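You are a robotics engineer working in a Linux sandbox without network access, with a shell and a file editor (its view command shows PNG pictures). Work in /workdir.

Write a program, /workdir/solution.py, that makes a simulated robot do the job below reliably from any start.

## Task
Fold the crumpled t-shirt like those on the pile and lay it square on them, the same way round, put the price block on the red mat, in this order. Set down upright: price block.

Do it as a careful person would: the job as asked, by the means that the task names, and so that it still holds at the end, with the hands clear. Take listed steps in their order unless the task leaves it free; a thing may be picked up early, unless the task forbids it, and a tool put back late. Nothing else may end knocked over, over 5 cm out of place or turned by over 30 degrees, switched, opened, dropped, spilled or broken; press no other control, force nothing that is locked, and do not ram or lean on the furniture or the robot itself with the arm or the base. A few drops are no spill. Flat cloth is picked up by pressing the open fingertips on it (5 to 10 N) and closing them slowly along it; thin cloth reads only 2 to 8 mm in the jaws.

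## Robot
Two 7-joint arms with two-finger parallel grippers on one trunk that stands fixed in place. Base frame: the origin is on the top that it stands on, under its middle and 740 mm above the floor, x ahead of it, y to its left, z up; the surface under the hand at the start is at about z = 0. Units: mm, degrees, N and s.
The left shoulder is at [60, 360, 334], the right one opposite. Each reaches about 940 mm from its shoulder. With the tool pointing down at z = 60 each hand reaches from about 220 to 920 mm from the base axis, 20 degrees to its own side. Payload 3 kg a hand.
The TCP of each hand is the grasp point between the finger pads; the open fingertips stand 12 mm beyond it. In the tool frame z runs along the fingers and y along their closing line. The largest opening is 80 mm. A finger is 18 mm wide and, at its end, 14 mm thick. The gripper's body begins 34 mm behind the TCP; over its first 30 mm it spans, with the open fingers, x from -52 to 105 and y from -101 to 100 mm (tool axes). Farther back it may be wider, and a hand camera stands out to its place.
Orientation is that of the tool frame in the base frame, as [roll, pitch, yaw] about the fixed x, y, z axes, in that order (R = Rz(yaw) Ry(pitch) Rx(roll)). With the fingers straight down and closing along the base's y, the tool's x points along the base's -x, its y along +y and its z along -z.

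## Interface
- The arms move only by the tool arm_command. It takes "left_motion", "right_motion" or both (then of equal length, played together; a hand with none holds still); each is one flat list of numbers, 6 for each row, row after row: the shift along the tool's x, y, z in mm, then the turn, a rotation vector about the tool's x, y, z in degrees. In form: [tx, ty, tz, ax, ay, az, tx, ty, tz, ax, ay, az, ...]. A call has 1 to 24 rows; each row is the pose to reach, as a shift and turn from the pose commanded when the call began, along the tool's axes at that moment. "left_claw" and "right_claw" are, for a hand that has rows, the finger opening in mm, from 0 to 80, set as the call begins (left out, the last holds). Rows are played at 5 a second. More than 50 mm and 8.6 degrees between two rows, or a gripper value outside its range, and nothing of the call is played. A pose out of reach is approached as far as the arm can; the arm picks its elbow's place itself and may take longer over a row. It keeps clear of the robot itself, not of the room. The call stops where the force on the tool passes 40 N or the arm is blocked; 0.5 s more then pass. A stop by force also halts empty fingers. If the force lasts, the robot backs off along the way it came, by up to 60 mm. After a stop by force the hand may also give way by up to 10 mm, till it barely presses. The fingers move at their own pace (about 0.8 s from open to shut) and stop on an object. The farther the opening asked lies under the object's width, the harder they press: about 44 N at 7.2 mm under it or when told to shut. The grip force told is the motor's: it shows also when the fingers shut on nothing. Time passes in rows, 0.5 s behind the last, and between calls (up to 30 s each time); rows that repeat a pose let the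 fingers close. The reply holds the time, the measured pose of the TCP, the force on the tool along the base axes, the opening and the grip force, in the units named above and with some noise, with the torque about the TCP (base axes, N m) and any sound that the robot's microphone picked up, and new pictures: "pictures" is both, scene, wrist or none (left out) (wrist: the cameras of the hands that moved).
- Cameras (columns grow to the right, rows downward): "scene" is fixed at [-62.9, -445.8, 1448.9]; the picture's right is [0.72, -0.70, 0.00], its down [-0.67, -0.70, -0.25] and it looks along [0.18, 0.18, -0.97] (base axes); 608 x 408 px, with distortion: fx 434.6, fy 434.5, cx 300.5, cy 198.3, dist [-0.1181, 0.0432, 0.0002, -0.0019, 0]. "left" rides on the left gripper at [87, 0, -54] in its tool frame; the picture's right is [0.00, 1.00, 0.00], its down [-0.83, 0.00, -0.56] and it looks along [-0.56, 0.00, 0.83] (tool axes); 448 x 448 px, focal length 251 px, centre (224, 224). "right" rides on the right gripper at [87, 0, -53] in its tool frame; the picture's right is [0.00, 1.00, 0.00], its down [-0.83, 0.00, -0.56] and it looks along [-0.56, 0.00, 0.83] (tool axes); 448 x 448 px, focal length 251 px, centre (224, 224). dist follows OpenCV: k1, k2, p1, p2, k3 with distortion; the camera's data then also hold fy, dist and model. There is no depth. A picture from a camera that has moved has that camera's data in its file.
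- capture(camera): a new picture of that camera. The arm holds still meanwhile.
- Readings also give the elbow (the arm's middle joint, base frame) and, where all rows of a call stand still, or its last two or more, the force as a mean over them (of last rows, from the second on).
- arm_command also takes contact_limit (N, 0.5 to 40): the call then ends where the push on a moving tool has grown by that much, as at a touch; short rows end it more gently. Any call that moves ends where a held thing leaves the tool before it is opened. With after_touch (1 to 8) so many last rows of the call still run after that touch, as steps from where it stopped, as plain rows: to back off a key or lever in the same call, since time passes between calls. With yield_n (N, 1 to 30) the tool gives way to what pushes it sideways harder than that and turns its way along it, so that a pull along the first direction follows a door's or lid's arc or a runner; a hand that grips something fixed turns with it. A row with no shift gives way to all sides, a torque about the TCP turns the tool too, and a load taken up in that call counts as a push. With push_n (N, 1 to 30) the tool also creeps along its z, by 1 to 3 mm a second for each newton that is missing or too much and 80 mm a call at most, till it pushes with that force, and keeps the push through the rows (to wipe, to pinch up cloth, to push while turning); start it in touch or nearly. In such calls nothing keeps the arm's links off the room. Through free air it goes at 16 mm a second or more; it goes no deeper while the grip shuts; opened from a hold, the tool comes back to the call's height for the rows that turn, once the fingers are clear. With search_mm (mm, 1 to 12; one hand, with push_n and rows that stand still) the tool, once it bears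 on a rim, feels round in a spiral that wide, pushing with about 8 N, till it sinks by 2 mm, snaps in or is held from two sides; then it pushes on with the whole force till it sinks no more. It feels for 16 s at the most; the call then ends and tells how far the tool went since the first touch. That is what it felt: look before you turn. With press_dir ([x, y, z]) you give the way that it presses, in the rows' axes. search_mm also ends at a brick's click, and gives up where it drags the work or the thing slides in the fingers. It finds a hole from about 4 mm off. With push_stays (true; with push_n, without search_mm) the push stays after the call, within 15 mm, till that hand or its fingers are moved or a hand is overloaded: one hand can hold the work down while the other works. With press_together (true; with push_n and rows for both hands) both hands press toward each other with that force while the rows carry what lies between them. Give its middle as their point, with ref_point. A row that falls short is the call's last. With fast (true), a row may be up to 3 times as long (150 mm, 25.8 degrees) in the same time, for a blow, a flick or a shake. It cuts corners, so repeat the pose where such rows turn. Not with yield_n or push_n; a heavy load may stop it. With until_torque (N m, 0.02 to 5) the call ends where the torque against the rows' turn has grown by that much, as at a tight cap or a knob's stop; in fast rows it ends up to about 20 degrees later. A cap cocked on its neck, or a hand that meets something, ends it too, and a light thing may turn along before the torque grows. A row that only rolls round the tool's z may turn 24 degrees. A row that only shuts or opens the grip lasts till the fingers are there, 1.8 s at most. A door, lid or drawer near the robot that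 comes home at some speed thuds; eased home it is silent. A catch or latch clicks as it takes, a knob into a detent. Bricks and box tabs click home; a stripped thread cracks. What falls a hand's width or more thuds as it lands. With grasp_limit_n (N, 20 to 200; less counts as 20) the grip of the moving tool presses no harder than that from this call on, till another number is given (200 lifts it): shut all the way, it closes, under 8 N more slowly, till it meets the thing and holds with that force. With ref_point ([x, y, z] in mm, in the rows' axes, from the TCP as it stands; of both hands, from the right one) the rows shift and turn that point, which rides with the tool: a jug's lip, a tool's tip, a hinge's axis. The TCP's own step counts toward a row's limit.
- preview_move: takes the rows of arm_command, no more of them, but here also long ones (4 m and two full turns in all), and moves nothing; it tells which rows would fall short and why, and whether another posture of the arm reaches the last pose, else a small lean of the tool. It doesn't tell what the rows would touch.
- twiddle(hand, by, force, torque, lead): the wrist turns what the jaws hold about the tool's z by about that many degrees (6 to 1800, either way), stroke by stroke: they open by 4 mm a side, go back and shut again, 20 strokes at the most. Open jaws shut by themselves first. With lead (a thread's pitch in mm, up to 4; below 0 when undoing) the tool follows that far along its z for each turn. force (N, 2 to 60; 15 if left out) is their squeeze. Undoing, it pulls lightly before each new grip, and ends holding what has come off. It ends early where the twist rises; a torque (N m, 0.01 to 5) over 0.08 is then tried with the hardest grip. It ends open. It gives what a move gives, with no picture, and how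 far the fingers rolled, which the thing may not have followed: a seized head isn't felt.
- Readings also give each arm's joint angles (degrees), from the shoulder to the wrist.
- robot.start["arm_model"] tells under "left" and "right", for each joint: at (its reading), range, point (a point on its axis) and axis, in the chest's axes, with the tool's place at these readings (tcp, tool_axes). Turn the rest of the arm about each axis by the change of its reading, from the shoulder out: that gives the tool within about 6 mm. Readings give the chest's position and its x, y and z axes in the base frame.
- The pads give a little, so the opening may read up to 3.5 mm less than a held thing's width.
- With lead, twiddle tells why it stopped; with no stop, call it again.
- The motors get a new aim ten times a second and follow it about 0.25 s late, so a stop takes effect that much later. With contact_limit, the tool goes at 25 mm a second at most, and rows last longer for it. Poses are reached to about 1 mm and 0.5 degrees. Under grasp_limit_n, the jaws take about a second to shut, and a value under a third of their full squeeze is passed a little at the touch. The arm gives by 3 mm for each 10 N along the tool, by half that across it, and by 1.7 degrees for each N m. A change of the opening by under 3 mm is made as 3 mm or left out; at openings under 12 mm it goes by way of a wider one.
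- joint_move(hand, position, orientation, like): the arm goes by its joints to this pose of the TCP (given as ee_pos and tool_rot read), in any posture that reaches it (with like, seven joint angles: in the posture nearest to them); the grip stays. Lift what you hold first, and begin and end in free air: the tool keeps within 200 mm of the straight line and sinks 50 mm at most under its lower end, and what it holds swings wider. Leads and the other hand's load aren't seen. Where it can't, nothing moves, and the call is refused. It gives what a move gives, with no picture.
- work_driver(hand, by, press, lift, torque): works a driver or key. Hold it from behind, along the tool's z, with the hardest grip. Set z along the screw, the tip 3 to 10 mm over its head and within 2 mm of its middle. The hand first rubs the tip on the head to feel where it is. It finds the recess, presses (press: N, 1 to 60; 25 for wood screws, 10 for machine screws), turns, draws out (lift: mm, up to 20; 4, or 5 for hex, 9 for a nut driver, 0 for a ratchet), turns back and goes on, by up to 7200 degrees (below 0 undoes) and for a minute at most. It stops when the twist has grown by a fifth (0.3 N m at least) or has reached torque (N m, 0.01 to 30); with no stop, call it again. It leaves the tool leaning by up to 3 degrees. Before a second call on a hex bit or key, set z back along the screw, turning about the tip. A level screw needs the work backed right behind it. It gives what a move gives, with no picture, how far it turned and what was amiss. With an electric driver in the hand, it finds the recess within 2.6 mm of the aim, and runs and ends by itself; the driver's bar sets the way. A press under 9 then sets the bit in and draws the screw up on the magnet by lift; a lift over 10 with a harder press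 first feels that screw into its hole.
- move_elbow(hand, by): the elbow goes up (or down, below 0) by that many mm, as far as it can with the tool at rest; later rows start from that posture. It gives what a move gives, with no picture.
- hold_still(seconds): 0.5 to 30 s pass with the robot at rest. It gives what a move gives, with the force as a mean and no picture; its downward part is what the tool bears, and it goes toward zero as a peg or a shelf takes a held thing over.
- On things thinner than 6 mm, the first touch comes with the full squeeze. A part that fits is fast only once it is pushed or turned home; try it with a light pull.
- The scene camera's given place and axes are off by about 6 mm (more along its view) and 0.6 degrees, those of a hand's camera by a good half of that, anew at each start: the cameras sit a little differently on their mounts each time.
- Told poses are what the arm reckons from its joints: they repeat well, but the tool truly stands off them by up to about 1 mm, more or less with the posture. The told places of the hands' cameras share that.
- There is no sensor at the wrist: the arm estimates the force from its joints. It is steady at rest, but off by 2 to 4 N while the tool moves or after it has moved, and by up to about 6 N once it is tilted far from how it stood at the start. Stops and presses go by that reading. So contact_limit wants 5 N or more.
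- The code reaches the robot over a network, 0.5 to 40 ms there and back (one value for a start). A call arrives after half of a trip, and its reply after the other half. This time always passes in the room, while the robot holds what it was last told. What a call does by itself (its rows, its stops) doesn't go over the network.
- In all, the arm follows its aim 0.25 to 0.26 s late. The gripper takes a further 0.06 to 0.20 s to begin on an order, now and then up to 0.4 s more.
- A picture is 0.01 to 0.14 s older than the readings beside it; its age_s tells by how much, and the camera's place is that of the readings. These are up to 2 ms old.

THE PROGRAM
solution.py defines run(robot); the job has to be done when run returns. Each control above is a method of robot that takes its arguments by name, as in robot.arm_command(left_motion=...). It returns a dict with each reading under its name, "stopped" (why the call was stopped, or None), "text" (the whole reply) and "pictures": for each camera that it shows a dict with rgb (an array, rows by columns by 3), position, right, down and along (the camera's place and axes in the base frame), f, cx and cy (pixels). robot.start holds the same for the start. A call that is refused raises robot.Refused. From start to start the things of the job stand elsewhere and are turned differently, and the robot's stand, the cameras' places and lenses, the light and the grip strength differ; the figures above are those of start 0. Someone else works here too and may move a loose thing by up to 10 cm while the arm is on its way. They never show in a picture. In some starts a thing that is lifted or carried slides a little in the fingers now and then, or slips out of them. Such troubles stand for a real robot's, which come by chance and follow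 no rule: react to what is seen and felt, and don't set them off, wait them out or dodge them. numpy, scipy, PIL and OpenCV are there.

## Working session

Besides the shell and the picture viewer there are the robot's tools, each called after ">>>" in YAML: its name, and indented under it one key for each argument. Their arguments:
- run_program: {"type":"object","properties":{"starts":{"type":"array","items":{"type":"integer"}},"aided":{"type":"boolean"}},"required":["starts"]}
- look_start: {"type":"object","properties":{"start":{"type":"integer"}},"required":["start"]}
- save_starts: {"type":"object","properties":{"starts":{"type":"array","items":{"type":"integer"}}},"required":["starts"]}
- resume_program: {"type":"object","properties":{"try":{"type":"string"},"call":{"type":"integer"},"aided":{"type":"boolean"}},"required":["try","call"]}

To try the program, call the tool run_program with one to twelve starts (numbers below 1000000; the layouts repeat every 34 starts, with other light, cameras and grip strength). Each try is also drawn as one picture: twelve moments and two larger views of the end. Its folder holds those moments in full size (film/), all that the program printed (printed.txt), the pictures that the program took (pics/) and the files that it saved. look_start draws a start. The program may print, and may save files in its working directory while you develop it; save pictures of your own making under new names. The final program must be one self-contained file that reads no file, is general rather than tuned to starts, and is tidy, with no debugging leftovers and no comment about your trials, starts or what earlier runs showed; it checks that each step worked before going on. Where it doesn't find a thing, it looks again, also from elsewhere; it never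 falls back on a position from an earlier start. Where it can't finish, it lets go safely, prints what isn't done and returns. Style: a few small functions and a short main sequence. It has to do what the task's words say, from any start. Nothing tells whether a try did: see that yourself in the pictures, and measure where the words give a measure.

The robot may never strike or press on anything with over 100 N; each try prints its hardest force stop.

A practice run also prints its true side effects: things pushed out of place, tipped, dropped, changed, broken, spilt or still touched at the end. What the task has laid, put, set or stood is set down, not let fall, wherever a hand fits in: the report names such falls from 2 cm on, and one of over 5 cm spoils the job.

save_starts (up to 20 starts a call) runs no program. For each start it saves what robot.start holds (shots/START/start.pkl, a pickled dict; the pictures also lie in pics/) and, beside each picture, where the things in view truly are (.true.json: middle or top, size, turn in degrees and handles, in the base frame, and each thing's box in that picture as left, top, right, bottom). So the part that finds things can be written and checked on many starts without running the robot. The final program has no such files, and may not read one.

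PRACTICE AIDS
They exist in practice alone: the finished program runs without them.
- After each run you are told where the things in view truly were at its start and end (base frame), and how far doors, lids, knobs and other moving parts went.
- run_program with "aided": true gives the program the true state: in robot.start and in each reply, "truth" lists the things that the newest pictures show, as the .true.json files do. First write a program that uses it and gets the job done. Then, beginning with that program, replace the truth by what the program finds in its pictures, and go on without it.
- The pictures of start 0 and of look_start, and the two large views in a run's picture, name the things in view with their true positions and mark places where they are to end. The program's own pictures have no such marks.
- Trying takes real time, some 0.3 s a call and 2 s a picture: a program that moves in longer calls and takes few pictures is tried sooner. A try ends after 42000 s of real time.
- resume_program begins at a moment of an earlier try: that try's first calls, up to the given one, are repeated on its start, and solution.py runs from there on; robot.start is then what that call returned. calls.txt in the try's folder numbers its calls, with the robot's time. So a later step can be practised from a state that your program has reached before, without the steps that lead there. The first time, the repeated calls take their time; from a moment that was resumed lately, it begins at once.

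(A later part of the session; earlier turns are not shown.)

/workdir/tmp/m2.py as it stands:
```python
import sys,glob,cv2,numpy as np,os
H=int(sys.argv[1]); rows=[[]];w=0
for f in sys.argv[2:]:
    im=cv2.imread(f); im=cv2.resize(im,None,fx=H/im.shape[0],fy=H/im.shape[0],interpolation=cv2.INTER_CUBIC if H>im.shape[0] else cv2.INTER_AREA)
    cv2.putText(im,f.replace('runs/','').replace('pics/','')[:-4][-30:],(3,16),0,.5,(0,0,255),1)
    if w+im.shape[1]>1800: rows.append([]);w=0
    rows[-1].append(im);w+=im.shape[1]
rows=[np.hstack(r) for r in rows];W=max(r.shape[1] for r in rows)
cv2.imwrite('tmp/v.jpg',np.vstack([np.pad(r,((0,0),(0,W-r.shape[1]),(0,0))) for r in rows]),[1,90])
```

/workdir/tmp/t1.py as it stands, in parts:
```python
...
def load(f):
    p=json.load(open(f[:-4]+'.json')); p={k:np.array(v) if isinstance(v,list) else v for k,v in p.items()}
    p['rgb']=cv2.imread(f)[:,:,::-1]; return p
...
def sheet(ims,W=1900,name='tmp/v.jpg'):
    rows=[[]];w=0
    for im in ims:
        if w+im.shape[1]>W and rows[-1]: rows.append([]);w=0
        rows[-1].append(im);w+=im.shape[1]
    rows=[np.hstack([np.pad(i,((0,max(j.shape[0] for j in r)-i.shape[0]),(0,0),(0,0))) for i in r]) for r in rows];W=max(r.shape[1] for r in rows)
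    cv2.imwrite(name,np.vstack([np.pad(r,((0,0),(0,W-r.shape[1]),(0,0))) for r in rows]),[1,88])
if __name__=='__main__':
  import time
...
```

```bash
cd /workdir; ls runs; ls runs/009_start14 runs/009_start14/pics | head -60; cat runs/011_start13/log.txt | cut -c1-260 | head -50; ls shots/0 shots/0/pics
```

```text
002_start1
004_start3
005_start3
006_start17
006_start21
006_start32
006_start33
007_start0
007_start13
007_start14
007_start16
007_start19
007_start8
008_start13
008_start14
008_start19
009_start14
010_start14
011_start0
011_start13
011_start14
011_start16
011_start19
011_start8
runs/009_start14:
calls.txt
film
film.png
log.txt
pics
printed.txt
solution.py

runs/009_start14/pics:
045_scene.json
045_scene.png
062_left.json
062_left.png
079_left.json
079_left.png
1 jump t=3.2 real=11  l [ 511 -100  331] F[0 0 0] o80.0 r [ 381 -380  250] F[-2  0  0] o80.0
2 jump t=5.7 real=17  l [ 250 -110  150] F[3 0 0] o80.0 r [ 381 -380  250] F[-2  0  0] o80.0
3 cmd t=6.8 real=58  l [ 248 -112   32] F[0 2 3] o80.0 r [ 381 -380  250] F[-2  0  0] o80.0
4 cmd t=9.4 real=291  l [ 248 -112   32] F[ 0 -1  3] o16.0 r [ 381 -380  250] F[-2  1  0] o80.0
5 cmd t=11.1 real=453  l [398   0  36] F[ 0 -1  1] o15.6 r [ 381 -380  250] F[-2  1  0] o80.0
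6 cmd t=13.8 real=621  l [398 100 129] F[ 1  0 -1] o80.0 r [ 380 -380  250] F[-2  1  0] o80.0
7 shot left [([[338, 29, 2], [354, -66, 1], [373, -92, 1], [378, 94, 1]], [493.0, -61.0, 3.0], 0.22, 62.0)]
8 cmd t=15.8 real=629  l [351 108 119] F[1 0 1] o60.1 r [363 -98 121] F[-2  0  0] o60.1
9 cmd t=16.9 real=658  l [350 107  16] F[1 0 1] o60.1 r [363 -99  17] F[-2 -1  0] o60.1
10 cmd t=17.8 real=716  l [350 107  15] F[1 0 5] o59.7 r [364 -98  14] F[-2 -2  8] o59.7
11 cmd t=19.5 real=826  l [351 107  15] F[2 0 4] o2.3 r [365 -98  15] F[1 1 8] o2.7
12 cmd t=23.4 real=1034  l [576 252 328] F[ 2 -1 -2] o2.3 r [ 577 -252  326] F[-1  2 -1] o2.7
13 cmd t=26.4 real=1169  l [284 253  22] F[ 2 -3 -1] o2.3 r [ 285 -253   20] F[-1  1  0] o2.7
14 cmd t=27.5 real=1215 stopped in row 1 (right hand): the force on the tool passed  l [284 252  23] F[-2  0  6] o59.3 r [ 281 -254   23] F[-1  0  1] o49.9
    SHORT [39.3, 10.5, -10.2, 169.8, 10.4, 15.4, -71.2] [10.4, 10.5, 11.4, 170.1, -11.5, 15.7, -56.9]
15 cmd t=30.9 real=1235  l [402   0 397] F[ 2 -1 -1] o59.7 r [ 400 -400  330] F[-1 -1  1] o49.9
16 shot left [([[543, 161, 2], [543, -160, 4], [285, -239, 2], [294, 225, 12]], [377.0, -9.0, 6.0], 0.68, 25.0)]
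17 cmd t=33.9 real=1245  l [540 155 116] F[ 2  2 -2] o59.7 r [ 540 -154  120] F[-2 -1  1] o49.9
18 cmd t=35.2 real=1268  l [540 156  14] F[1 0 7] o35.5 r [ 540 -154   16] F[0 0 1] o35.9
19 cmd t=36.1 real=1303  l [540 156  14] F[2 0 6] o35.5 r [ 541 -154   15] F[-2  0  6] o36.3
20 cmd t=37.2 real=1348  l [540 156  15] F[0 0 6] o2.3 r [ 541 -154   15] F[-2  1  7] o2.3
21 cmd t=41.4 real=1475  l [199 154 447] F[ 1  0 -2] o2.3 r [ 200 -155  448] F[-2  0  0] o2.3
22 shot left [([[199, 159, 436], [201, -158, 443], [238, -181, 90], [238, 190, 99]], [210.0, -14.0, 28.0], 0.13, 449.0)]
23 shot right [([[199, 159, 436], [201, -158, 443], [241, -182, 91], [239, 191, 99]], [213.0, -14.0, 28.0], 0.14, 449.0)]
24 cmd t=43.5 real=1512  l [579 156  23] F[ 2  0 -1] o2.3 r [ 579 -157   23] F[-1  1  0] o2.3
25 cmd t=45.8 real=1531  l [579 161 133] F[ 1  0 -1] o40.2 r [ 579 -162  133] F[-1  0 -1] o40.6
26 cmd t=48.9 real=1535  l [380  -1 397] F[ 2 -1  0] o40.2 r [ 399 -399  328] F[0 1 0] o40.6
27 shot left [([[591, 158, 8], [595, -160, 12], [289, -179, 1], [282, 209, 4]], [204.0, -20.0, 4.0], 0.9, 34.0)]
shots/0:
pics
start.pkl

shots/0/pics:
000_left.json
000_left.png
000_left.true.json
000_right.json
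000_right.png
000_right.true.json
000_scene.json
000_scene.png
000_scene.true.json
```

View /workdir/start0/pics/000_scene.png

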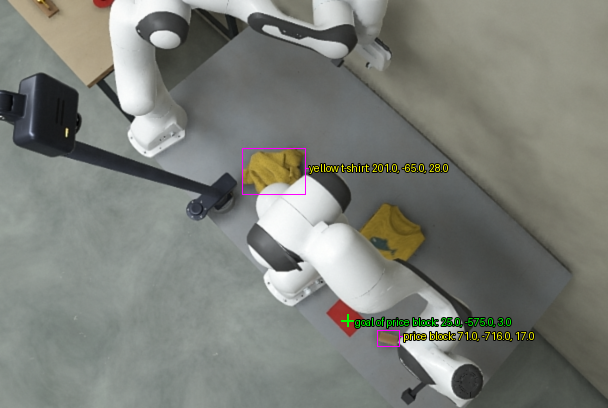

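View /workdir/runs/009_start14/film.png

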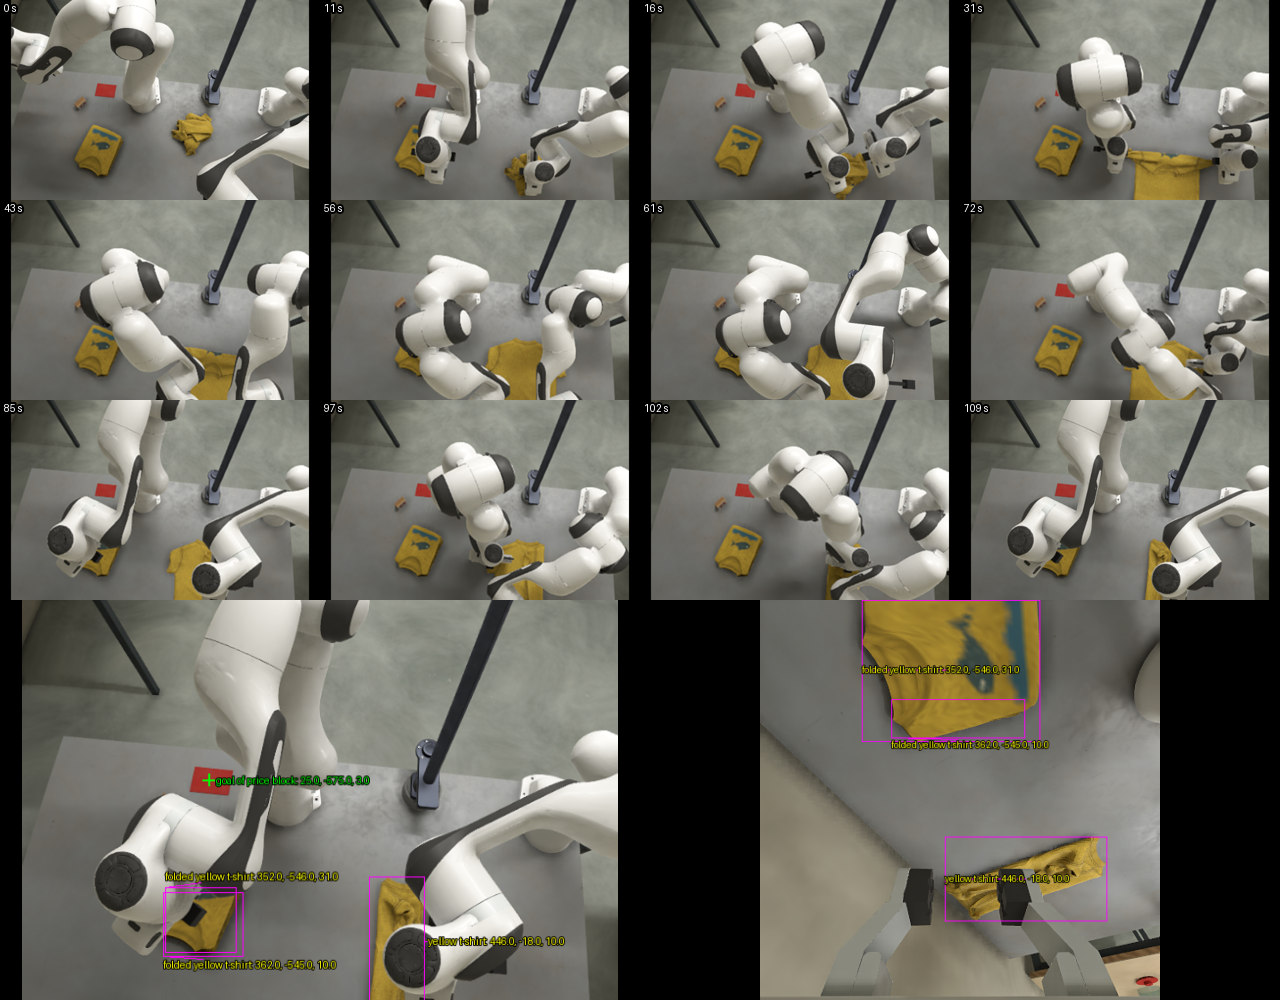

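```bash
cd /workdir; cat runs/009_start14/solution.py | sed -n '/^def run/,$p'; cat runs/009_start14/log.txt | cut -c1-220; cat shots/0/pics/000_scene.true.json | head -c 2500; ls runs/006_start17/pics runs/007_start0/pics runs/002_start1/pics runs/004_start3/pics
```

```text
def run(robot):
    g = Rig(robot)
    g.go({'right': (V(560, -170, 150), None)})
    # left side
    A = {'left': V(350, 178, 0), 'right': V(605, 138, 0)}; B = {'left': V(350, -4, 0), 'right': V(605, 36, 0)}
    R = {'left': down(0), 'right': down(0)}
    g.reach('left', A['left'] + [0, 0, 120], R['left']); g.reach('right', A['right'] + [0, 0, 120], R['right'])
    fold(g, A, B, R, 50)
    park(g, 'right'); view(g, 'left', (430, 0)); park(g, 'left')
    A = {'right': V(350, -188, 0), 'left': V(600, -153, 0)}; B = {'right': V(350, -14, 0), 'left': V(600, -49, 0)}
    g.reach('right', A['right'] + [0, 0, 120], R['left']); g.reach('left', A['left'] + [0, 0, 120], R['right'])
    fold(g, A, B, R, 50, z1=28)
    park(g, 'right'); view(g, 'left', (430, 0))
1 cmd t=62.1 real=8  l [430  20 399] F[-1  0 -3] o50.0 r [ 560 -170  151] F[ 1 -1 -2] o49.4
     ['stops so far: 2, the hardest at 266 N']
ik left 0.0 [ 32.  -7.   0. 167.   0.  21.  32.]
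2 jump t=66.1 real=12  l [350 178 120] F[ 0  0 -1] o50.0 r [ 560 -170  150] F[ 1  0 -2] o49.4
     ['stops so far: 2, the hardest at 266 N']
ik right 0.0 [42. 48. -0. 78.  0. 54. 42.]
3 jump t=68.0 real=15 stopped (right hand): the force on the tool passed its limit l [350 178 120] F[ 0  0 -1] o50.0 r [620 -43 136] F[1 1 0] o49.4
     ['stops so far: 3, the hardest at 266 N']
4 cmd t=69.9 real=17  l [351 178  70] F[0 1 1] o50.0 r [603 138  69] F[ 0  1 -2] o49.4
     ['stops so far: 3, the hardest at 266 N']
5 cmd t=71.0 real=22  l [350 177  17] F[0 0 2] o49.7 r [604 138  15] F[0 1 0] o49.4
     ['stops so far: 3, the hardest at 266 N']
6 cmd t=72.1 real=33  l [350 178  16] F[0 0 6] o49.7 r [604 138  14] F[ 0 -1  7] o49.7
     ['stops so far: 3, the hardest at 266 N']
7 cmd t=73.9 real=54  l [350 178  16] F[-1 -2  6] o3.8 r [605 138  14] F[ 1 -1  8] o3.2
     ['stops so far: 3, the hardest at 266 N']
8 cmd t=76.0 real=76  l [350  -4  22] F[-1  1  0] o3.5 r [604  35  20] F[-1  0  1] o3.2
     ['stops so far: 3, the hardest at 266 N']
9 cmd t=77.1 real=89  l [350  -3  22] F[-1  0  0] o29.7 r [604  35  20] F[0 0 0] o30.0
     ['stops so far: 3, the hardest at 266 N']
10 cmd t=78.2 real=99  l [350  -4 112] F[ 0  0 -1] o29.7 r [604  34 109] F[ 0  1 -1] o30.2
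     ['stops so far: 3, the hardest at 266 N']
ik right 0.0 [-21. -37.   0. 154.   0.  63. -81.]
11 jump t=81.8 real=108  l [350  -4 112] F[ 0  0 -1] o29.7 r [ 379 -480  330] F[ 1  0 -1] o30.2
     ['stops so far: 3, the hardest at 266 N']
ik left 0.0 [ 51.   7.  -0. 108. -14.  83. -35.]
12 jump t=84.6 real=112  l [430 -20 330] F[ 1  1 -2] o29.7 r [ 380 -480  330] F[ 1  0 -1] o30.2
     ['stops so far: 3, the hardest at 266 N']
13 shot left [([[600, 39, 47], [624, -140, 1], [362, -155, 1], [337, 22, 19]], [250.0, -2.0, 2.0], 0.64, 50.0)]
ik left 0.0 [-21. -37.   0. 154.   0.  63. -81.]
14 jump t=87.5 real=116  l [380 480 330] F[-1 -1  0] o29.7 r [ 380 -480  330] F[ 1  1 -1] o30.2
     ['stops so far: 3, the hardest at 266 N']
ik right 0.0 [ 31.  -8.   0. 168.  -0.  20.  31.]
15 jump t=90.9 real=120  l [380 480 330] F[ 0 -1  0] o29.7 r [ 350 -188  120] F[ 1  1 -1] o30.2
     ['stops so far: 3, the hardest at 266 N']
ik left 0.0 [44. 49. -0. 75.  0. 55. 43.]
16 jump t=93.4 real=124 stopped (left hand): the force on the tool passed its limit  l [634 212 299] F[ 0 -1 -1] o29.7 r [ 350 -188  120] F[ 0  1 -1] o30.2
     ['stops so far: 4, the hardest at 266 N']
17 cmd t=95.9 real=127  l [ 598 -152   70] F[-1  0 -1] o49.7 r [ 350 -188   70] F[ 0  0 -1] o50.2
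     ['stops so far: 4, the hardest at 266 N']
18 cmd t=96.8 real=131  l [ 598 -152   17] F[0 0 0] o49.7 r [ 350 -188   17] F[1 0 1] o50.2
     ['stops so far: 4, the hardest at 266 N']
19 cmd t=97.9 real=142  l [ 598 -152   15] F[-1  0  7] o50.0 r [ 350 -188   16] F[0 0 5] o50.0
     ['stops so far: 4, the hardest at 266 N']
20 cmd t=99.2 real=157  l [ 599 -152   15] F[0 0 5] o2.4 r [ 351 -187   16] F[0 3 6] o3.8
     ['stops so far: 4, the hardest at 266 N']
21 cmd t=101.1 real=180  l [600 -48  24] F[-1  0  0] o2.4 r [350 -14  26] F[-1  0  0] o3.8
     ['stops so far: 4, the hardest at 266 N']
22 cmd t=102.2 real=193  l [600 -48  24] F[-1  0  0] o30.5 r [350 -15  25] F[ 0  2 -1] o29.7
     ['stops so far: 4, the hardest at 266 N']
23 cmd t=103.1 real=203  l [599 -48 114] F[ 0 -1 -2] o30.5 r [349 -14 115] F[1 0 0] o29.7
     ['stops so far: 4, the hardest at 266 N']
ik right 0.0 [-21. -37.   0. 154.   0.  63. -81.]
24 jump t=106.9 real=211  l [600 -48 114] F[ 0  0 -2] o30.5 r [ 379 -480  330] F[ 1  0 -2] o29.7
     ['stops so far: 4, the hardest at 266 N']
ik left 0.0 [ 51.   7.  -0. 108. -14.  83. -35.]
25 jump t=109.4 real=214  l [430 -20 330] F[ 1  0 -3] o30.5 r [ 380 -480  330] F[ 0  0 -1] o29.7
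     ['stops so far: 4, the hardest at 266 N']
26 shot left [([[602, 16, 46], [600, -103, 26], [361, -48, 21], [332, 7, 15]], [251.0, -23.0, 2.0], 0.45, 50.0)]
{"time_s": 0.0, "things": [{"name": "yellow t-shirt", "centre": [201.0, -65.0, 28.0], "corners": [[94.0, -11.0, 13.0], [213.0, -177.0, 11.0], [326.0, -85.0, 7.0], [182.0, 32.0, 38.0]], "top_z": 73.0, "own_corners": [[136.0, -63.0, 2.0], [184.0, -141.0, 2.0], [220.0, -160.0, 1.0], [139.0, 4.0, 1.0]], "lies_open": 0.2, "neck": [303.0, -62.0, 2.0], "box": [242, 148, 305, 194]}, {"name": "price block", "centre": [71.0, -716.0, 17.0], "size": [60.0, 30.0, 34.0], "yaw": -60.0, "tilt": 0, "foot_top_z": [0.0, 34.0], "box": [377, 330, 399, 346]}, {"name": "red mat", "top": [25.0, -575.0, 3.0], "size": [110.0, 75.0], "yaw": -90.0}]}runs/002_start1/pics:
000_left.json
000_left.png
000_right.json
000_right.png
000_scene.json
000_scene.png

runs/004_start3/pics:
000_left.json
000_left.png
000_right.json
000_right.png
000_scene.json
000_scene.png
004_left.json
004_left.png
006_left.json
006_left.png
010_left.json
010_left.png
011_scene.json
011_scene.png

runs/006_start17/pics:
000_left.json
000_left.png
000_right.json
000_right.png
000_scene.json
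000_scene.png
008_left.json
008_left.png
009_right.json
009_right.png
012_left.json
012_left.png
013_right.json
013_right.png
014_scene.json
014_scene.png
016_left.json
016_left.png
017_right.json
017_right.png
018_scene.json
018_scene.png

runs/007_start0/pics:
000_left.json
000_left.png
000_right.json
000_right.png
000_scene.json
000_scene.png
010_left.json
010_left.png
```

```bash
cd /workdir; cat > tmp/l1.py <<'E'
import json,glob,pickle,numpy as np
for n in range(34):
    T={}
    for f in glob.glob(f'shots/{n}/pics/*.true.json'):
        for t in json.load(open(f))['things']:
            k=t['name']+(str(int(t['centre'][2])) if 'folded' in t['name'] else ''); T[k]=t
    s=pickle.load(open(f'shots/{n}/start.pkl','rb'))
    o=[f'{n:2d}']
    t=T.get('yellow t-shirt')
    if t: d=np.array(t['neck'][:2])-t['centre'][:2]; o.append(f"heap {t['centre'][0]:4.0f},{t['centre'][1]:4.0f} tab{np.degrees(np.arctan2(d[1],d[0])):4.0f}")
    else: o.append(' '*22)
    t=T.get('folded yellow t-shirt31') or T.get('folded yellow t-shirt32')
    o.append(f"pile {t['centre'][0]:4.0f},{t['centre'][1]:4.0f} col{(t['yaw']+90+180)%360-180:4.0f}" if t else ' '*22)
    t=T.get('price block'); o.append(f"blk {t['centre'][0]:4.0f},{t['centre'][1]:4.0f} {t['yaw']:4.0f}" if t else ' '*18)
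    t=T.get('red mat'); o.append(f"mat {t['top'][0]:4.0f},{t['top'][1]:4.0f} {t['yaw']:4.0f}" if t else ' '*18)
    o.append('L%s R%s'%tuple(np.round(s[h+'_ee_pos']).astype(int) for h in('left','right')))
    print(' | '.join(o))
E
python3 tmp/l1.py; cat dev/kin.py; head -c 600 dev/model.py
```

```text
 0 | heap  201, -65 tab   2 |                        | blk   71,-716  -60 | mat   25,-575  -90 | L[557 -60 356] R[  70 -780  300]
 1 | heap  180, -62 tab -16 |                        | blk   25,-738 -172 | mat   25,-575  -90 | L[544 -36 347] R[  69 -780  335]
 2 | heap  143,  95 tab-169 | pile   61, 572 col 167 | blk  382, 768   27 | mat  375, 575   90 | L[ 69 780 270] R[553  90 335]
 3 | heap  166,-113 tab -27 |                        | blk  132,-719 -151 | mat   25,-575  -90 | L[553 -90 340] R[  69 -779  323]
 4 | heap  188, -71 tab  -6 | pile  250,-614 col  22 | blk   10,-755  105 | mat   25,-575  -90 | L[570 -98 295] R[ 193 -758  286]
 5 | heap  196,  23 tab-174 | pile  158, 601 col-157 | blk  390, 743  -70 | mat  375, 575   90 | L[192 758 326] R[630  29 279]
 6 | heap  210, -62 tab -21 | pile  248,-493 col   5 | blk   93,-698  -29 | mat   25,-575  -90 | L[534  -3 356] R[  68 -779  240]
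 7 | heap  161,  88 tab 175 | pile  145, 568 col 162 | blk  374, 684  -89 | mat  375, 575   90 | L[364 497 266] R[556  65 312]
 8 | heap  238,-102 tab  -6 | pile  279,-558 col  20 | blk  -21,-793  -71 | mat   25,-575  -90 | L[549 -36 359] R[ 193 -758  319]
 9 | heap  288,-385 tab 151 |                        | blk  453, 296    5 | mat  425, 125   90 | L[610 141 347] R[ 526 -300  302]
10 | heap  282,-309 tab 158 |                        | blk  416, 347  -55 | mat  425, 225   90 | L[594 252 312] R[ 493 -196  344]
11 | heap  213,-135 tab -23 |                        | blk   44,-687   74 | mat   25,-575  -90 | L[554 -76 289] R[  69 -780  348]
12 | heap  315,-203 tab 145 | pile  273, 151 col 173 | blk  436, 358  -60 | mat  425, 225   90 | L[611 230 312] R[ 619 -188  285]
13 | heap  249,-111 tab -21 |                        | blk   45,-767   48 | mat   25,-575  -90 | L[ 511 -100  331] R[  69 -780  332]
14 | heap  204, -81 tab  -1 | pile  352,-546 col -16 | blk  116,-693  145 | mat   25,-575  -90 | L[553 -88 336] R[  69 -780  276]
15 | heap  206, -46 tab  -7 | pile  274,-512 col  13 | blk  -17,-713 -150 | mat   25,-575  -90 | L[ 562 -112  315] R[ 193 -758  266]
16 | heap  181,-131 tab  -3 | pile  235,-560 col  -2 | blk   74,-712 -175 | mat   25,-575  -90 | L[547 -58 294] R[  69 -780  278]
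17 | heap  266, 122 tab 179 | pile  177, 593 col 148 | blk  326, 787  147 | mat  375, 575   90 | L[ 69 780 261] R[485  22 332]
18 | heap  228,-106 tab -35 | pile  199,-587 col -32 | blk  -10,-831 -147 | mat   25,-575  -90 | L[542  -8 337] R[ 193 -759  368]
19 | heap  235, -67 tab -14 | pile  349,-563 col -19 | blk  144,-635   40 | mat   25,-575  -90 | L[519 -32 289] R[  69 -780  277]
20 | heap  121, 106 tab 159 | pile   43, 563 col 172 | blk  273, 655  165 | mat  275, 525   90 | L[ 69 780 291] R[556  62 331]
21 | heap  286,  -9 tab 174 | pile  185, 596 col-174 | blk  392, 667  -30 | mat  425, 525   90 | L[325 421 342] R[554  85 296]
22 | heap  247,-140 tab   6 |                        | blk   24,-717 -107 | mat   25,-575  -90 | L[485  -3 260] R[  68 -780  346]
23 | heap  302,-274 tab-176 |                        | blk  456, 343   89 | mat  425, 225   90 | L[569 287 323] R[ 573 -160  295]
24 | heap  170, 127 tab 177 | pile  148, 555 col 178 | blk  386, 724   60 | mat  375, 575   90 | L[356 550 258] R[636  72 281]
25 | heap  299,-268 tab 169 |                        | blk  368, 365 -135 | mat  425, 225   90 | L[595 297 284] R[ 602 -182  318]
26 | heap  209,-124 tab   4 |                        | blk   78,-752 -153 | mat   25,-575  -90 | L[485 -21 261] R[  69 -780  368]
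27 | heap  168,  60 tab 154 | pile  127, 640 col-169 | blk  345, 818 -127 | mat  325, 575   90 | L[ 70 780 367] R[485  22 276]
28 | heap  185, 102 tab 179 | pile  170, 565 col 156 | blk  407, 815  102 | mat  375, 575   90 | L[369 530 341] R[575  79 345]
29 | heap  221, -32 tab   5 | pile  283,-537 col  21 | blk   65,-742   76 | mat   25,-575  -90 | L[556 -14 302] R[  69 -780  281]
30 | heap  211, -80 tab -25 | pile  276,-559 col   8 | blk  139,-735  119 | mat   25,-575  -90 | L[580 -27 311] R[  69 -779  279]
31 | heap  182, 112 tab 161 | pile   68, 590 col-167 | blk  352, 732  -16 | mat  375, 575   90 | L[374 558 329] R[557  58 300]
32 | heap  263, 155 tab-175 | pile  186, 603 col-158 | blk  401, 729   59 | mat  375, 575   90 | L[458 491 355] R[477  92 358]
33 | heap  303,  66 tab 151 | pile  204, 548 col-159 | blk  331, 747   28 | mat  425, 525   90 | L[ 69 780 367] R[558  40 360]
import numpy as np
from scipy.spatial.transform import Rotation as Rot

class Chain:
    def __init__(s, start, hand):
        m = start['arm_model'][hand]
        o = np.array(start['chest position'], float)
        s.at = np.radians(m['at']); s.lo, s.hi = np.radians(m['range']).T
        s.point = np.array(m['point']) + o
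        s.axis = np.array(m['axis']); s.axis /= np.linalg.norm(s.axis, axis=1)[:, None]
        s.tcp = np.array(m['tcp']) + o
        s.tool = Rot.from_matrix(np.array(m['tool_axes']).T).as_matrix()
        s.K = [np.cross(np.eye(3), a) for a in s.axis]
    def fk(s, q):
        R = np.eye(3); t = np.zeros(3); pts = []; axs = []
        for i in range(7):
            pts.append(R @ s.point[i] + t); axs.append(R @ s.axis[i])
            d = q[i] - s.at[i]
            Q = np.eye(3) + np.sin(d) * s.K[i] + (1 - np.cos(d)) * s.K[i] @ s.K[i]
            t = t + R @ (s.point[i] - Q @ s.point[i]); R = R @ Q
        return R @ s.tcp + t, R @ s.tool, np.array(pts), np.array(axs)
    def ik(s, p, rot, q0=None):
        Rt = rot.as_matrix(); best = None
        d = np.array(p) - s.point[0]; head = np.arctan2(d[1], d[0]) * s.axis[0][2]
        seeds = [q0] if q0 is not None else [np.array([head, 0.2, 0, 1.9, 0, 1.0, a]) for a in (-2.6, -0.8, 1.0)]
        for q in seeds:
            q = np.array(q, float)
            for it in range(60):
                x, R, pts, axs = s.fk(q)
                e = np.r_[(p - x) / 300, Rot.from_matrix(Rt @ R.T).as_rotvec()]
                J = np.vstack([np.cross(axs, x - pts).T / 300, axs.T])
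                Ji = J.T @ np.linalg.inv(J @ J.T + 2e-3 * np.eye(6))
                pull = np.zeros(7); pull[2] = -0.3 * q[2] * (it < 45)
                dq = Ji @ e + (np.eye(7) - Ji @ J) @ pull
                q = np.clip(q + dq * min(1, 0.4 / (np.abs(dq).max() + 1e-9)), s.lo + 0.05, s.hi - 0.05)
            err = np.linalg.norm(e) * 300
            if best is None or err < best[0] - 0.5: best = (err, q)
        return best
MODEL = {'arm_model': {'left': {'at': [37.41, 21.08, 6.04, 88.77, -2.31, 70.25, 43.85], 'range': [[-164.0, 164.0], [-99.0, 99.0], [-164.0, 164.0], [6.0, 174.0], [-164.0, 164.0], [-33.0, 179.0], [-209.0, 119.0]], 'point': [[60.0, 360.0, 0.0], [60.0, 360.0, 0.0], [150.3, 291.0, 294.9], [205.8, 237.6, 265.4], [489.0, -29.6, 213.4], [489.0, -29.6, 213.4], [552.5, -90.5, 106.4]], 'axis': [[0.0, 0.0, -1.0], [0.6075, 0.7943, 0.0], [-0.2856, 0.2184, -0.9331], [0.6821, 0.7303, -0.0378], [-0.6792, 0.6518, 0.3375], [0.6925, 0.7215, 0.0001], [-0.0004, 0.0001, 1.0]], 'slides': [False, False, False, False, 
```

```bash
cd /workdir; python3 tmp/m2.py 408 shots/9/pics/000_scene.png shots/10/pics/000_scene.png shots/12/pics/000_scene.png shots/23/pics/000_scene.png shots/25/pics/000_scene.png shots/17/pics/000_scene.png
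```

```text
(no output)
```

View /workdir/tmp/v.jpg

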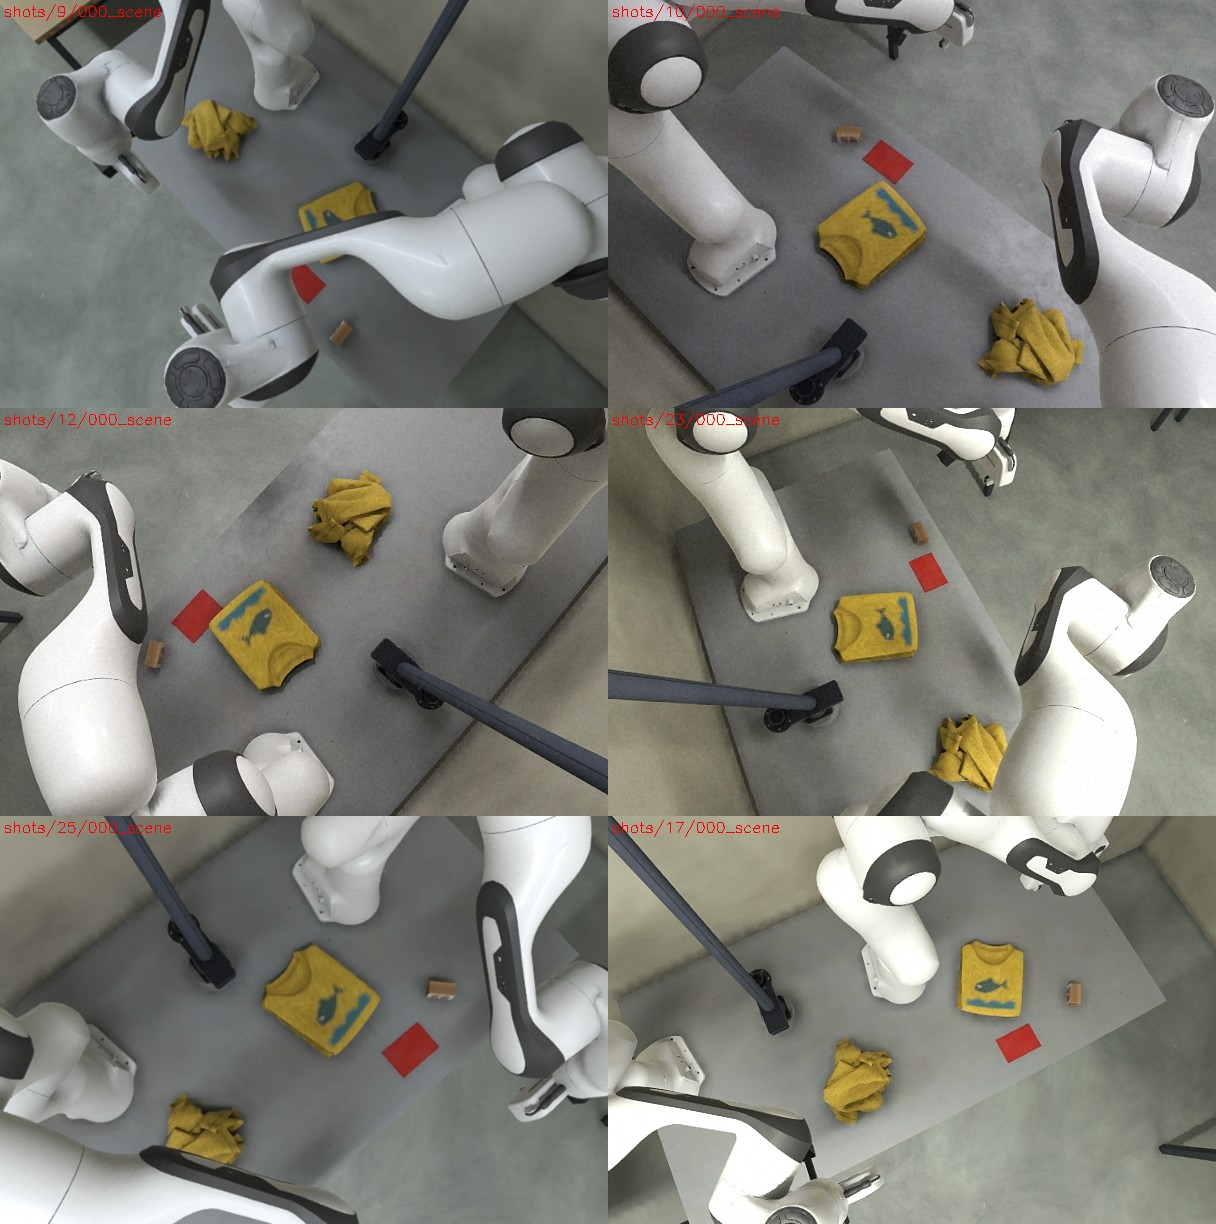

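```bash
cd /workdir; cat > tmp/l2.py <<'E'
exec(open('tmp/t1.py').read().split("if __name__")[0])
ims=[]
for n in (2,5,7,17,20,21,24,27,28,31,32,33,9,10,12,23,25):
    p=json.load(open(f'shots/{n}/pics/000_scene.json')); im=cv2.imread(f'shots/{n}/pics/000_scene.png')
    xs=np.arange(700,-200,-3.); ys=np.arange(500,-600,-3.)
    P=np.stack([*np.meshgrid(xs,ys,indexing='ij'),np.zeros((len(xs),len(ys)))],-1)-p['position']
    C=np.stack([P@p['right'],P@p['down'],P@p['along']],-1).reshape(-1,3)
    K=np.array([[p['f'],0,p['cx']],[0,p.get('fy',p['f']),p['cy']],[0,0,1]])
    uv=cv2.projectPoints(C,np.zeros(3),np.zeros(3),K,np.array(p['dist'],float))[0].reshape(len(xs),len(ys),2).astype(np.float32)
    o=cv2.remap(im,uv[...,0],uv[...,1],cv2.INTER_LINEAR)
    for x in (450,500,550):
        r=int((700-x)/3); o[r,::6]=(0,0,255)
    cv2.putText(o,str(n),(5,20),0,.7,(0,255,255),2); ims.append(o)
sheet(ims)
E
python3 tmp/l2.py
```

```text
(no output)
```

View /workdir/tmp/v.jpg

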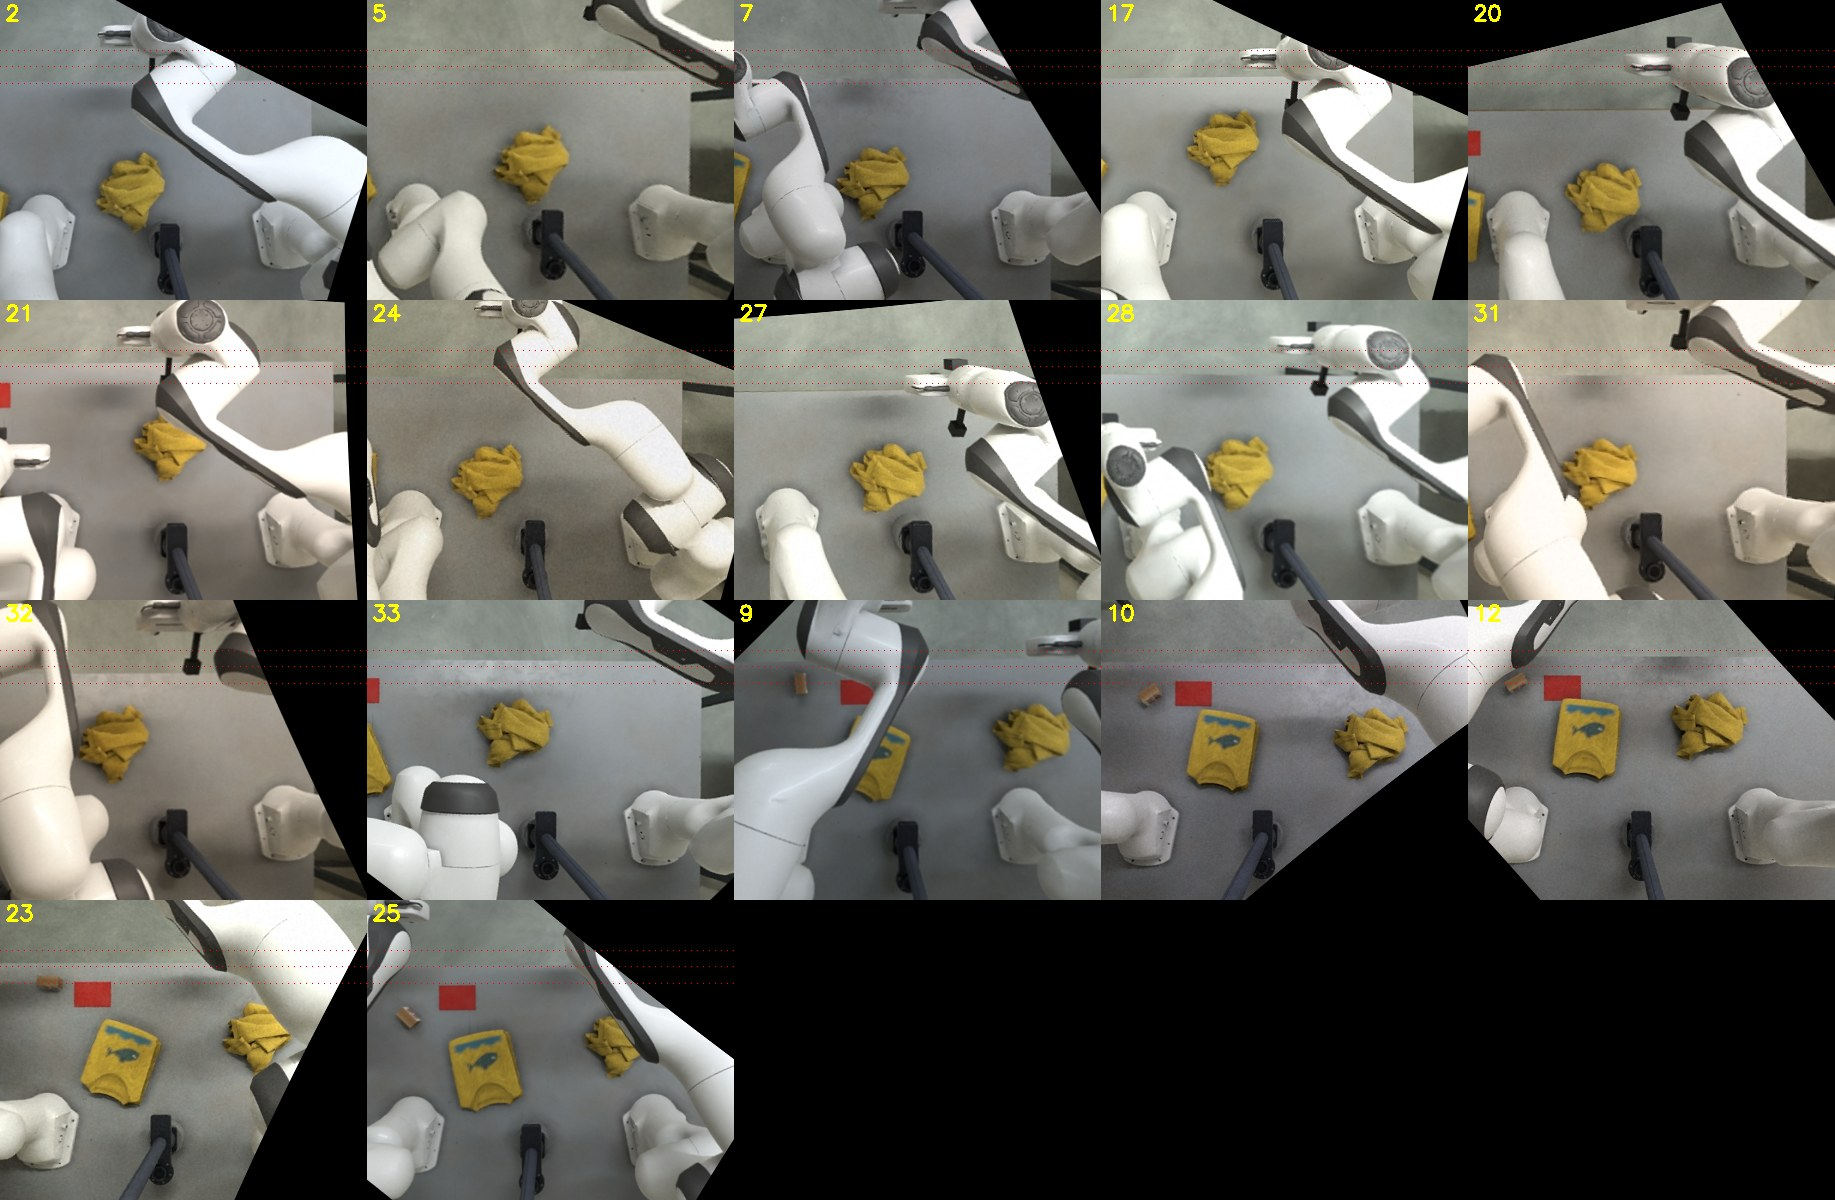

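```bash
cd /workdir; sed -n '/^def run/,$p' runs/010_start14/solution.py; cut -c1-200 runs/010_start14/log.txt | grep -v "stops so far"; ls runs/010_start14/pics runs/010_start14/film
```

```text
def run(robot):
    g = Rig(robot)
    R = {'left': down(-90), 'right': down(90)}
    A = {'left': V(280, 45, 0), 'right': V(280, -79, 0)}
    g.go({'left': (V(350, 150, 200), R['left'])})
    g.reach('right', A['right'] + [30, -50, 150], R['right'])
    pinch(g, A, R, 50, z0=19)
    g.go({h: (A[h] + [-95, 0, 20], None) for h in H2})
    g.grip({h: 30 for h in A})
    g.go({h: (g.cmd[h][0] + [0, 0, 90], None) for h in A})
    A = {'left': V(535, 45, 0), 'right': V(535, -79, 0)}; B = {'left': V(262, 45, 0), 'right': V(262, -79, 0)}
    g.go({h: (A[h] + [0, 0, 120], None) for h in A})
    fold(g, A, B, R, 95, z1=36, n=8, z0=24)
    g.go({'left': (V(380, 400, 330), None)})
    view(g, 'right', (300, 0), 250)
    A = {'right': V(378, -17, 0)}
    g.go({'right': (A['right'] + [0, 0, 120], R['right'])})
    pinch(g, A, R, 60, z0=25)
    g.shot('right')
    g.go({'right': [(V(330, -17, 130), None), (V(260, -17, 260), None), (V(260, -17, 320), None)]}, step=35)
    g.reach('left', V(500, 150, 230), down(-135, 40, -135)); g.shot('left')
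    g.shot('right'); g.shot('scene')
    u = V(np.cos(np.radians(-16)), np.sin(np.radians(-16)), 0); c = V(352, -546, 42)
    r = down(74); r2 = down(74, 12, 140)
    g.go({'right': [(V(400, -250, 320), r), (c + u * 135 + [0, 0, 275], r)]}, step=35, hold=3)
    g.shot('scene')
    g.go({'right': [(c + u * 105 + [0, 0, 225], r), (c + u * 50 + [0, 0, 140], r), (c - u * 30 + [0, 0, 75], r), (c - u * 100 + [0, 0, 30], r2)]}, step=25)
    g.grip({'right': 45})
    g.go({'right': (g.cmd['right'][0] + [10, -10, 100], None)})
    g.go({'right': (c + [0, 0, 250], down(74, 22, -106))}); g.shot('right')
    g.go({'right': (c + [20, -150, 80], down(74, 20, 74))}); g.shot('right')
1 cmd t=110.3 real=3  l [349 150 200] F[ 1  0 -1] o30.0 r [ 380 -480  330] F[ 0  2 -1] o30.2
2 jump t=112.8 real=6  l [349 149 200] F[ 1  0 -1] o30.0 r [ 310 -130  150] F[ 2  0 -1] o30.2
3 cmd t=114.3 real=8  l [279  44  70] F[ 0  0 -2] o50.0 r [279 -78  70] F[ 1  0 -1] o50.2
4 cmd t=115.2 real=15  l [279  44  20] F[-1  0 -1] o50.0 r [280 -78  20] F[0 1 1] o50.2
5 cmd t=116.3 real=30  l [279  44  17] F[-1  1  6] o50.0 r [280 -79  17] F[1 1 4] o50.2
6 cmd t=118.6 real=62  l [280  43  17] F[1 1 6] o2.7 r [280 -78  17] F[0 2 4] o4.3
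7 cmd t=119.8 real=76  l [185  46  19] F[ 1  0 -1] o2.7 r [184 -79  19] F[1 0 1] o4.1
8 cmd t=120.9 real=91  l [185  46  19] F[ 1  0 -1] o29.7 r [184 -79  19] F[0 0 0] o30.0
9 cmd t=121.8 real=103  l [185  46 108] F[ 0  0 -3] o29.7 r [185 -79 108] F[ 0  2 -1] o30.0
10 cmd t=126.0 real=111  l [535  44 114] F[ 0  0 -1] o29.7 r [534 -79 116] F[ 0 -1  0] o30.0
11 cmd t=127.7 real=115  l [535  46  64] F[-2 -1 -1] o49.7 r [535 -80  67] F[ 0 -1 -1] o50.2
12 cmd t=128.7 real=123  l [534  45  19] F[1 0 1] o49.7 r [535 -80  21] F[0 1 0] o50.2
13 cmd t=129.8 real=135  l [535  45  17] F[0 0 5] o49.7 r [535 -80  16] F[-1  0  6] o50.2
14 cmd t=135.3 real=200  l [535  44  17] F[ 1 -1  4] o5.1 r [535 -80  16] F[0 0 6] o4.6
15 cmd t=138.2 real=235  l [262  45  34] F[ 0 -1  3] o4.9 r [261 -80  31] F[ 0 -1  0] o4.3
16 cmd t=139.2 real=248  l [262  45  33] F[0 0 1] o29.7 r [260 -80  31] F[ 0 -1 -1] o30.2
17 cmd t=140.4 real=263  l [261  44 123] F[ 2  0 -1] o30.0 r [260 -80 121] F[ 1 -1 -2] o30.2
18 cmd t=142.9 real=267  l [378 398 329] F[ 0 -2 -2] o30.0 r [260 -80 121] F[ 0  0 -1] o30.2
19 jump t=144.9 real=269  l [379 399 329] F[ 0 -1 -2] o30.0 r [299  20 250] F[ 0  0 -1] o30.2
20 shot right [([[288, 125, 3], [254, -131, 5], [269, -48, 14], [251, 45, 14]], [182.0, 5.0, 2.0], 0.28, 58.0)]
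21 cmd t=146.2 real=271  l [379 398 329] F[ 0 -1 -2] o30.0 r [378 -18 120] F[-1  2 -1] o30.2
22 cmd t=147.1 real=275  l [378 399 329] F[ 0 -1 -2] o30.0 r [379 -18  70] F[ 0  0 -1] o60.2
23 cmd t=147.8 real=284  l [378 398 329] F[ 0 -1 -2] o30.0 r [379 -16  27] F[-1  0  4] o60.5
24 cmd t=148.9 real=299  l [379 399 329] F[ 0 -1 -2] o30.0 r [379 -16  26] F[0 1 6] o60.5
25 cmd t=151.5 real=387  l [379 399 329] F[ 0 -1 -1] o30.0 r [379 -16  26] F[-1  0  6] o10.5
26 shot right [([[300, 124, 3], [265, -128, 5], [284, -46, 15], [266, 47, 14]], [196.0, 10.0, 2.0], 0.27, 63.0)]
27 cmd t=154.4 real=498  l [379 399 329] F[ 0 -1 -1] o30.0 r [259 -18 318] F[ 0  0 -2] o10.0
28 jump t=156.6 real=611  l [500 150 231] F[0 0 1] o30.0 r [259 -18 317] F[ 0  0 -2] o10.0
29 shot left [([[258, 81, 162], [242, -68, 130], [299, -62, 52], [244, 35, 129]], [234.0, -14.0, 97.0], 0.12, 327.0)]
30 shot right [([[258, 81, 162], [242, -68, 130], [299, -62, 52], [244, 35, 129]], [234.0, -14.0, 97.0], 0.12, 327.0)]
31 shot scene [([[258, 81, 162], [242, -68, 130], [299, -62, 52], [244, 35, 129]], [234.0, -14.0, 97.0], 0.12, 327.0)]
32 cmd t=161.4 real=992  l [500 150 230] F[1 0 1] o30.0 r [ 481 -583  315] F[ 1  0 -1] o9.7
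33 shot scene [([[507, -493, 156], [452, -631, 128], [502, -644, 51], [487, -534, 124]], [466.0, -580.0, 94.0], 0.12, 325.0)]
34 cmd t=165.3 real=1428  l [500 150 230] F[0 0 1] o30.0 r [ 257 -521   72] F[ 6 -1  8] o10.0
35 cmd t=167.1 real=1539  l [500 150 230] F[0 0 1] o30.0 r [ 258 -521   73] F[-1  1  1] o44.3
36 cmd t=168.2 real=1588  l [500 150 230] F[0 0 0] o30.0 r [ 265 -529  171] F[ 1  0 -2] o44.8
37 cmd t=170.3 real=1606  l [500 150 230] F[ 0 -1  0] o30.0 r [ 352 -547  290] F[-1  0 -1] o44.8
38 shot right [([[407, -462, 47], [373, -600, 47], [462, -627, 17], [419, -503, 43]], [407.0, -569.0, 45.0], 0.26, 98.0)]
39 cmd t=173.3 real=1617  l [500 150 230] F[ 0 -1  0] o30.0 r [ 373 -696  121] F[ 1  0 -1] o44.8
40 shot right [([[407, -462, 47], [373, -600, 47], [462, -627, 17], [419, -503, 43]], [407.0, -569.0, 45.0], 0.26, 98.0)]
runs/010_start14/film:
00_61s.png
01_71s.png
02_77s.png
03_90s.png
04_101s.png
05_109s.png
06_121s.png
07_128s.png
08_143s.png
09_157s.png
10_161s.png
11_173s.png

runs/010_start14/pics:
081_left.json
081_left.png
106_right.json
106_right.png
113_right.json
113_right.png
116_left.json
116_left.png
117_right.json
117_right.png
118_scene.json
118_scene.png
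120_scene.json
120_scene.png
126_right.json
126_right.png
128_right.json
128_right.png
```

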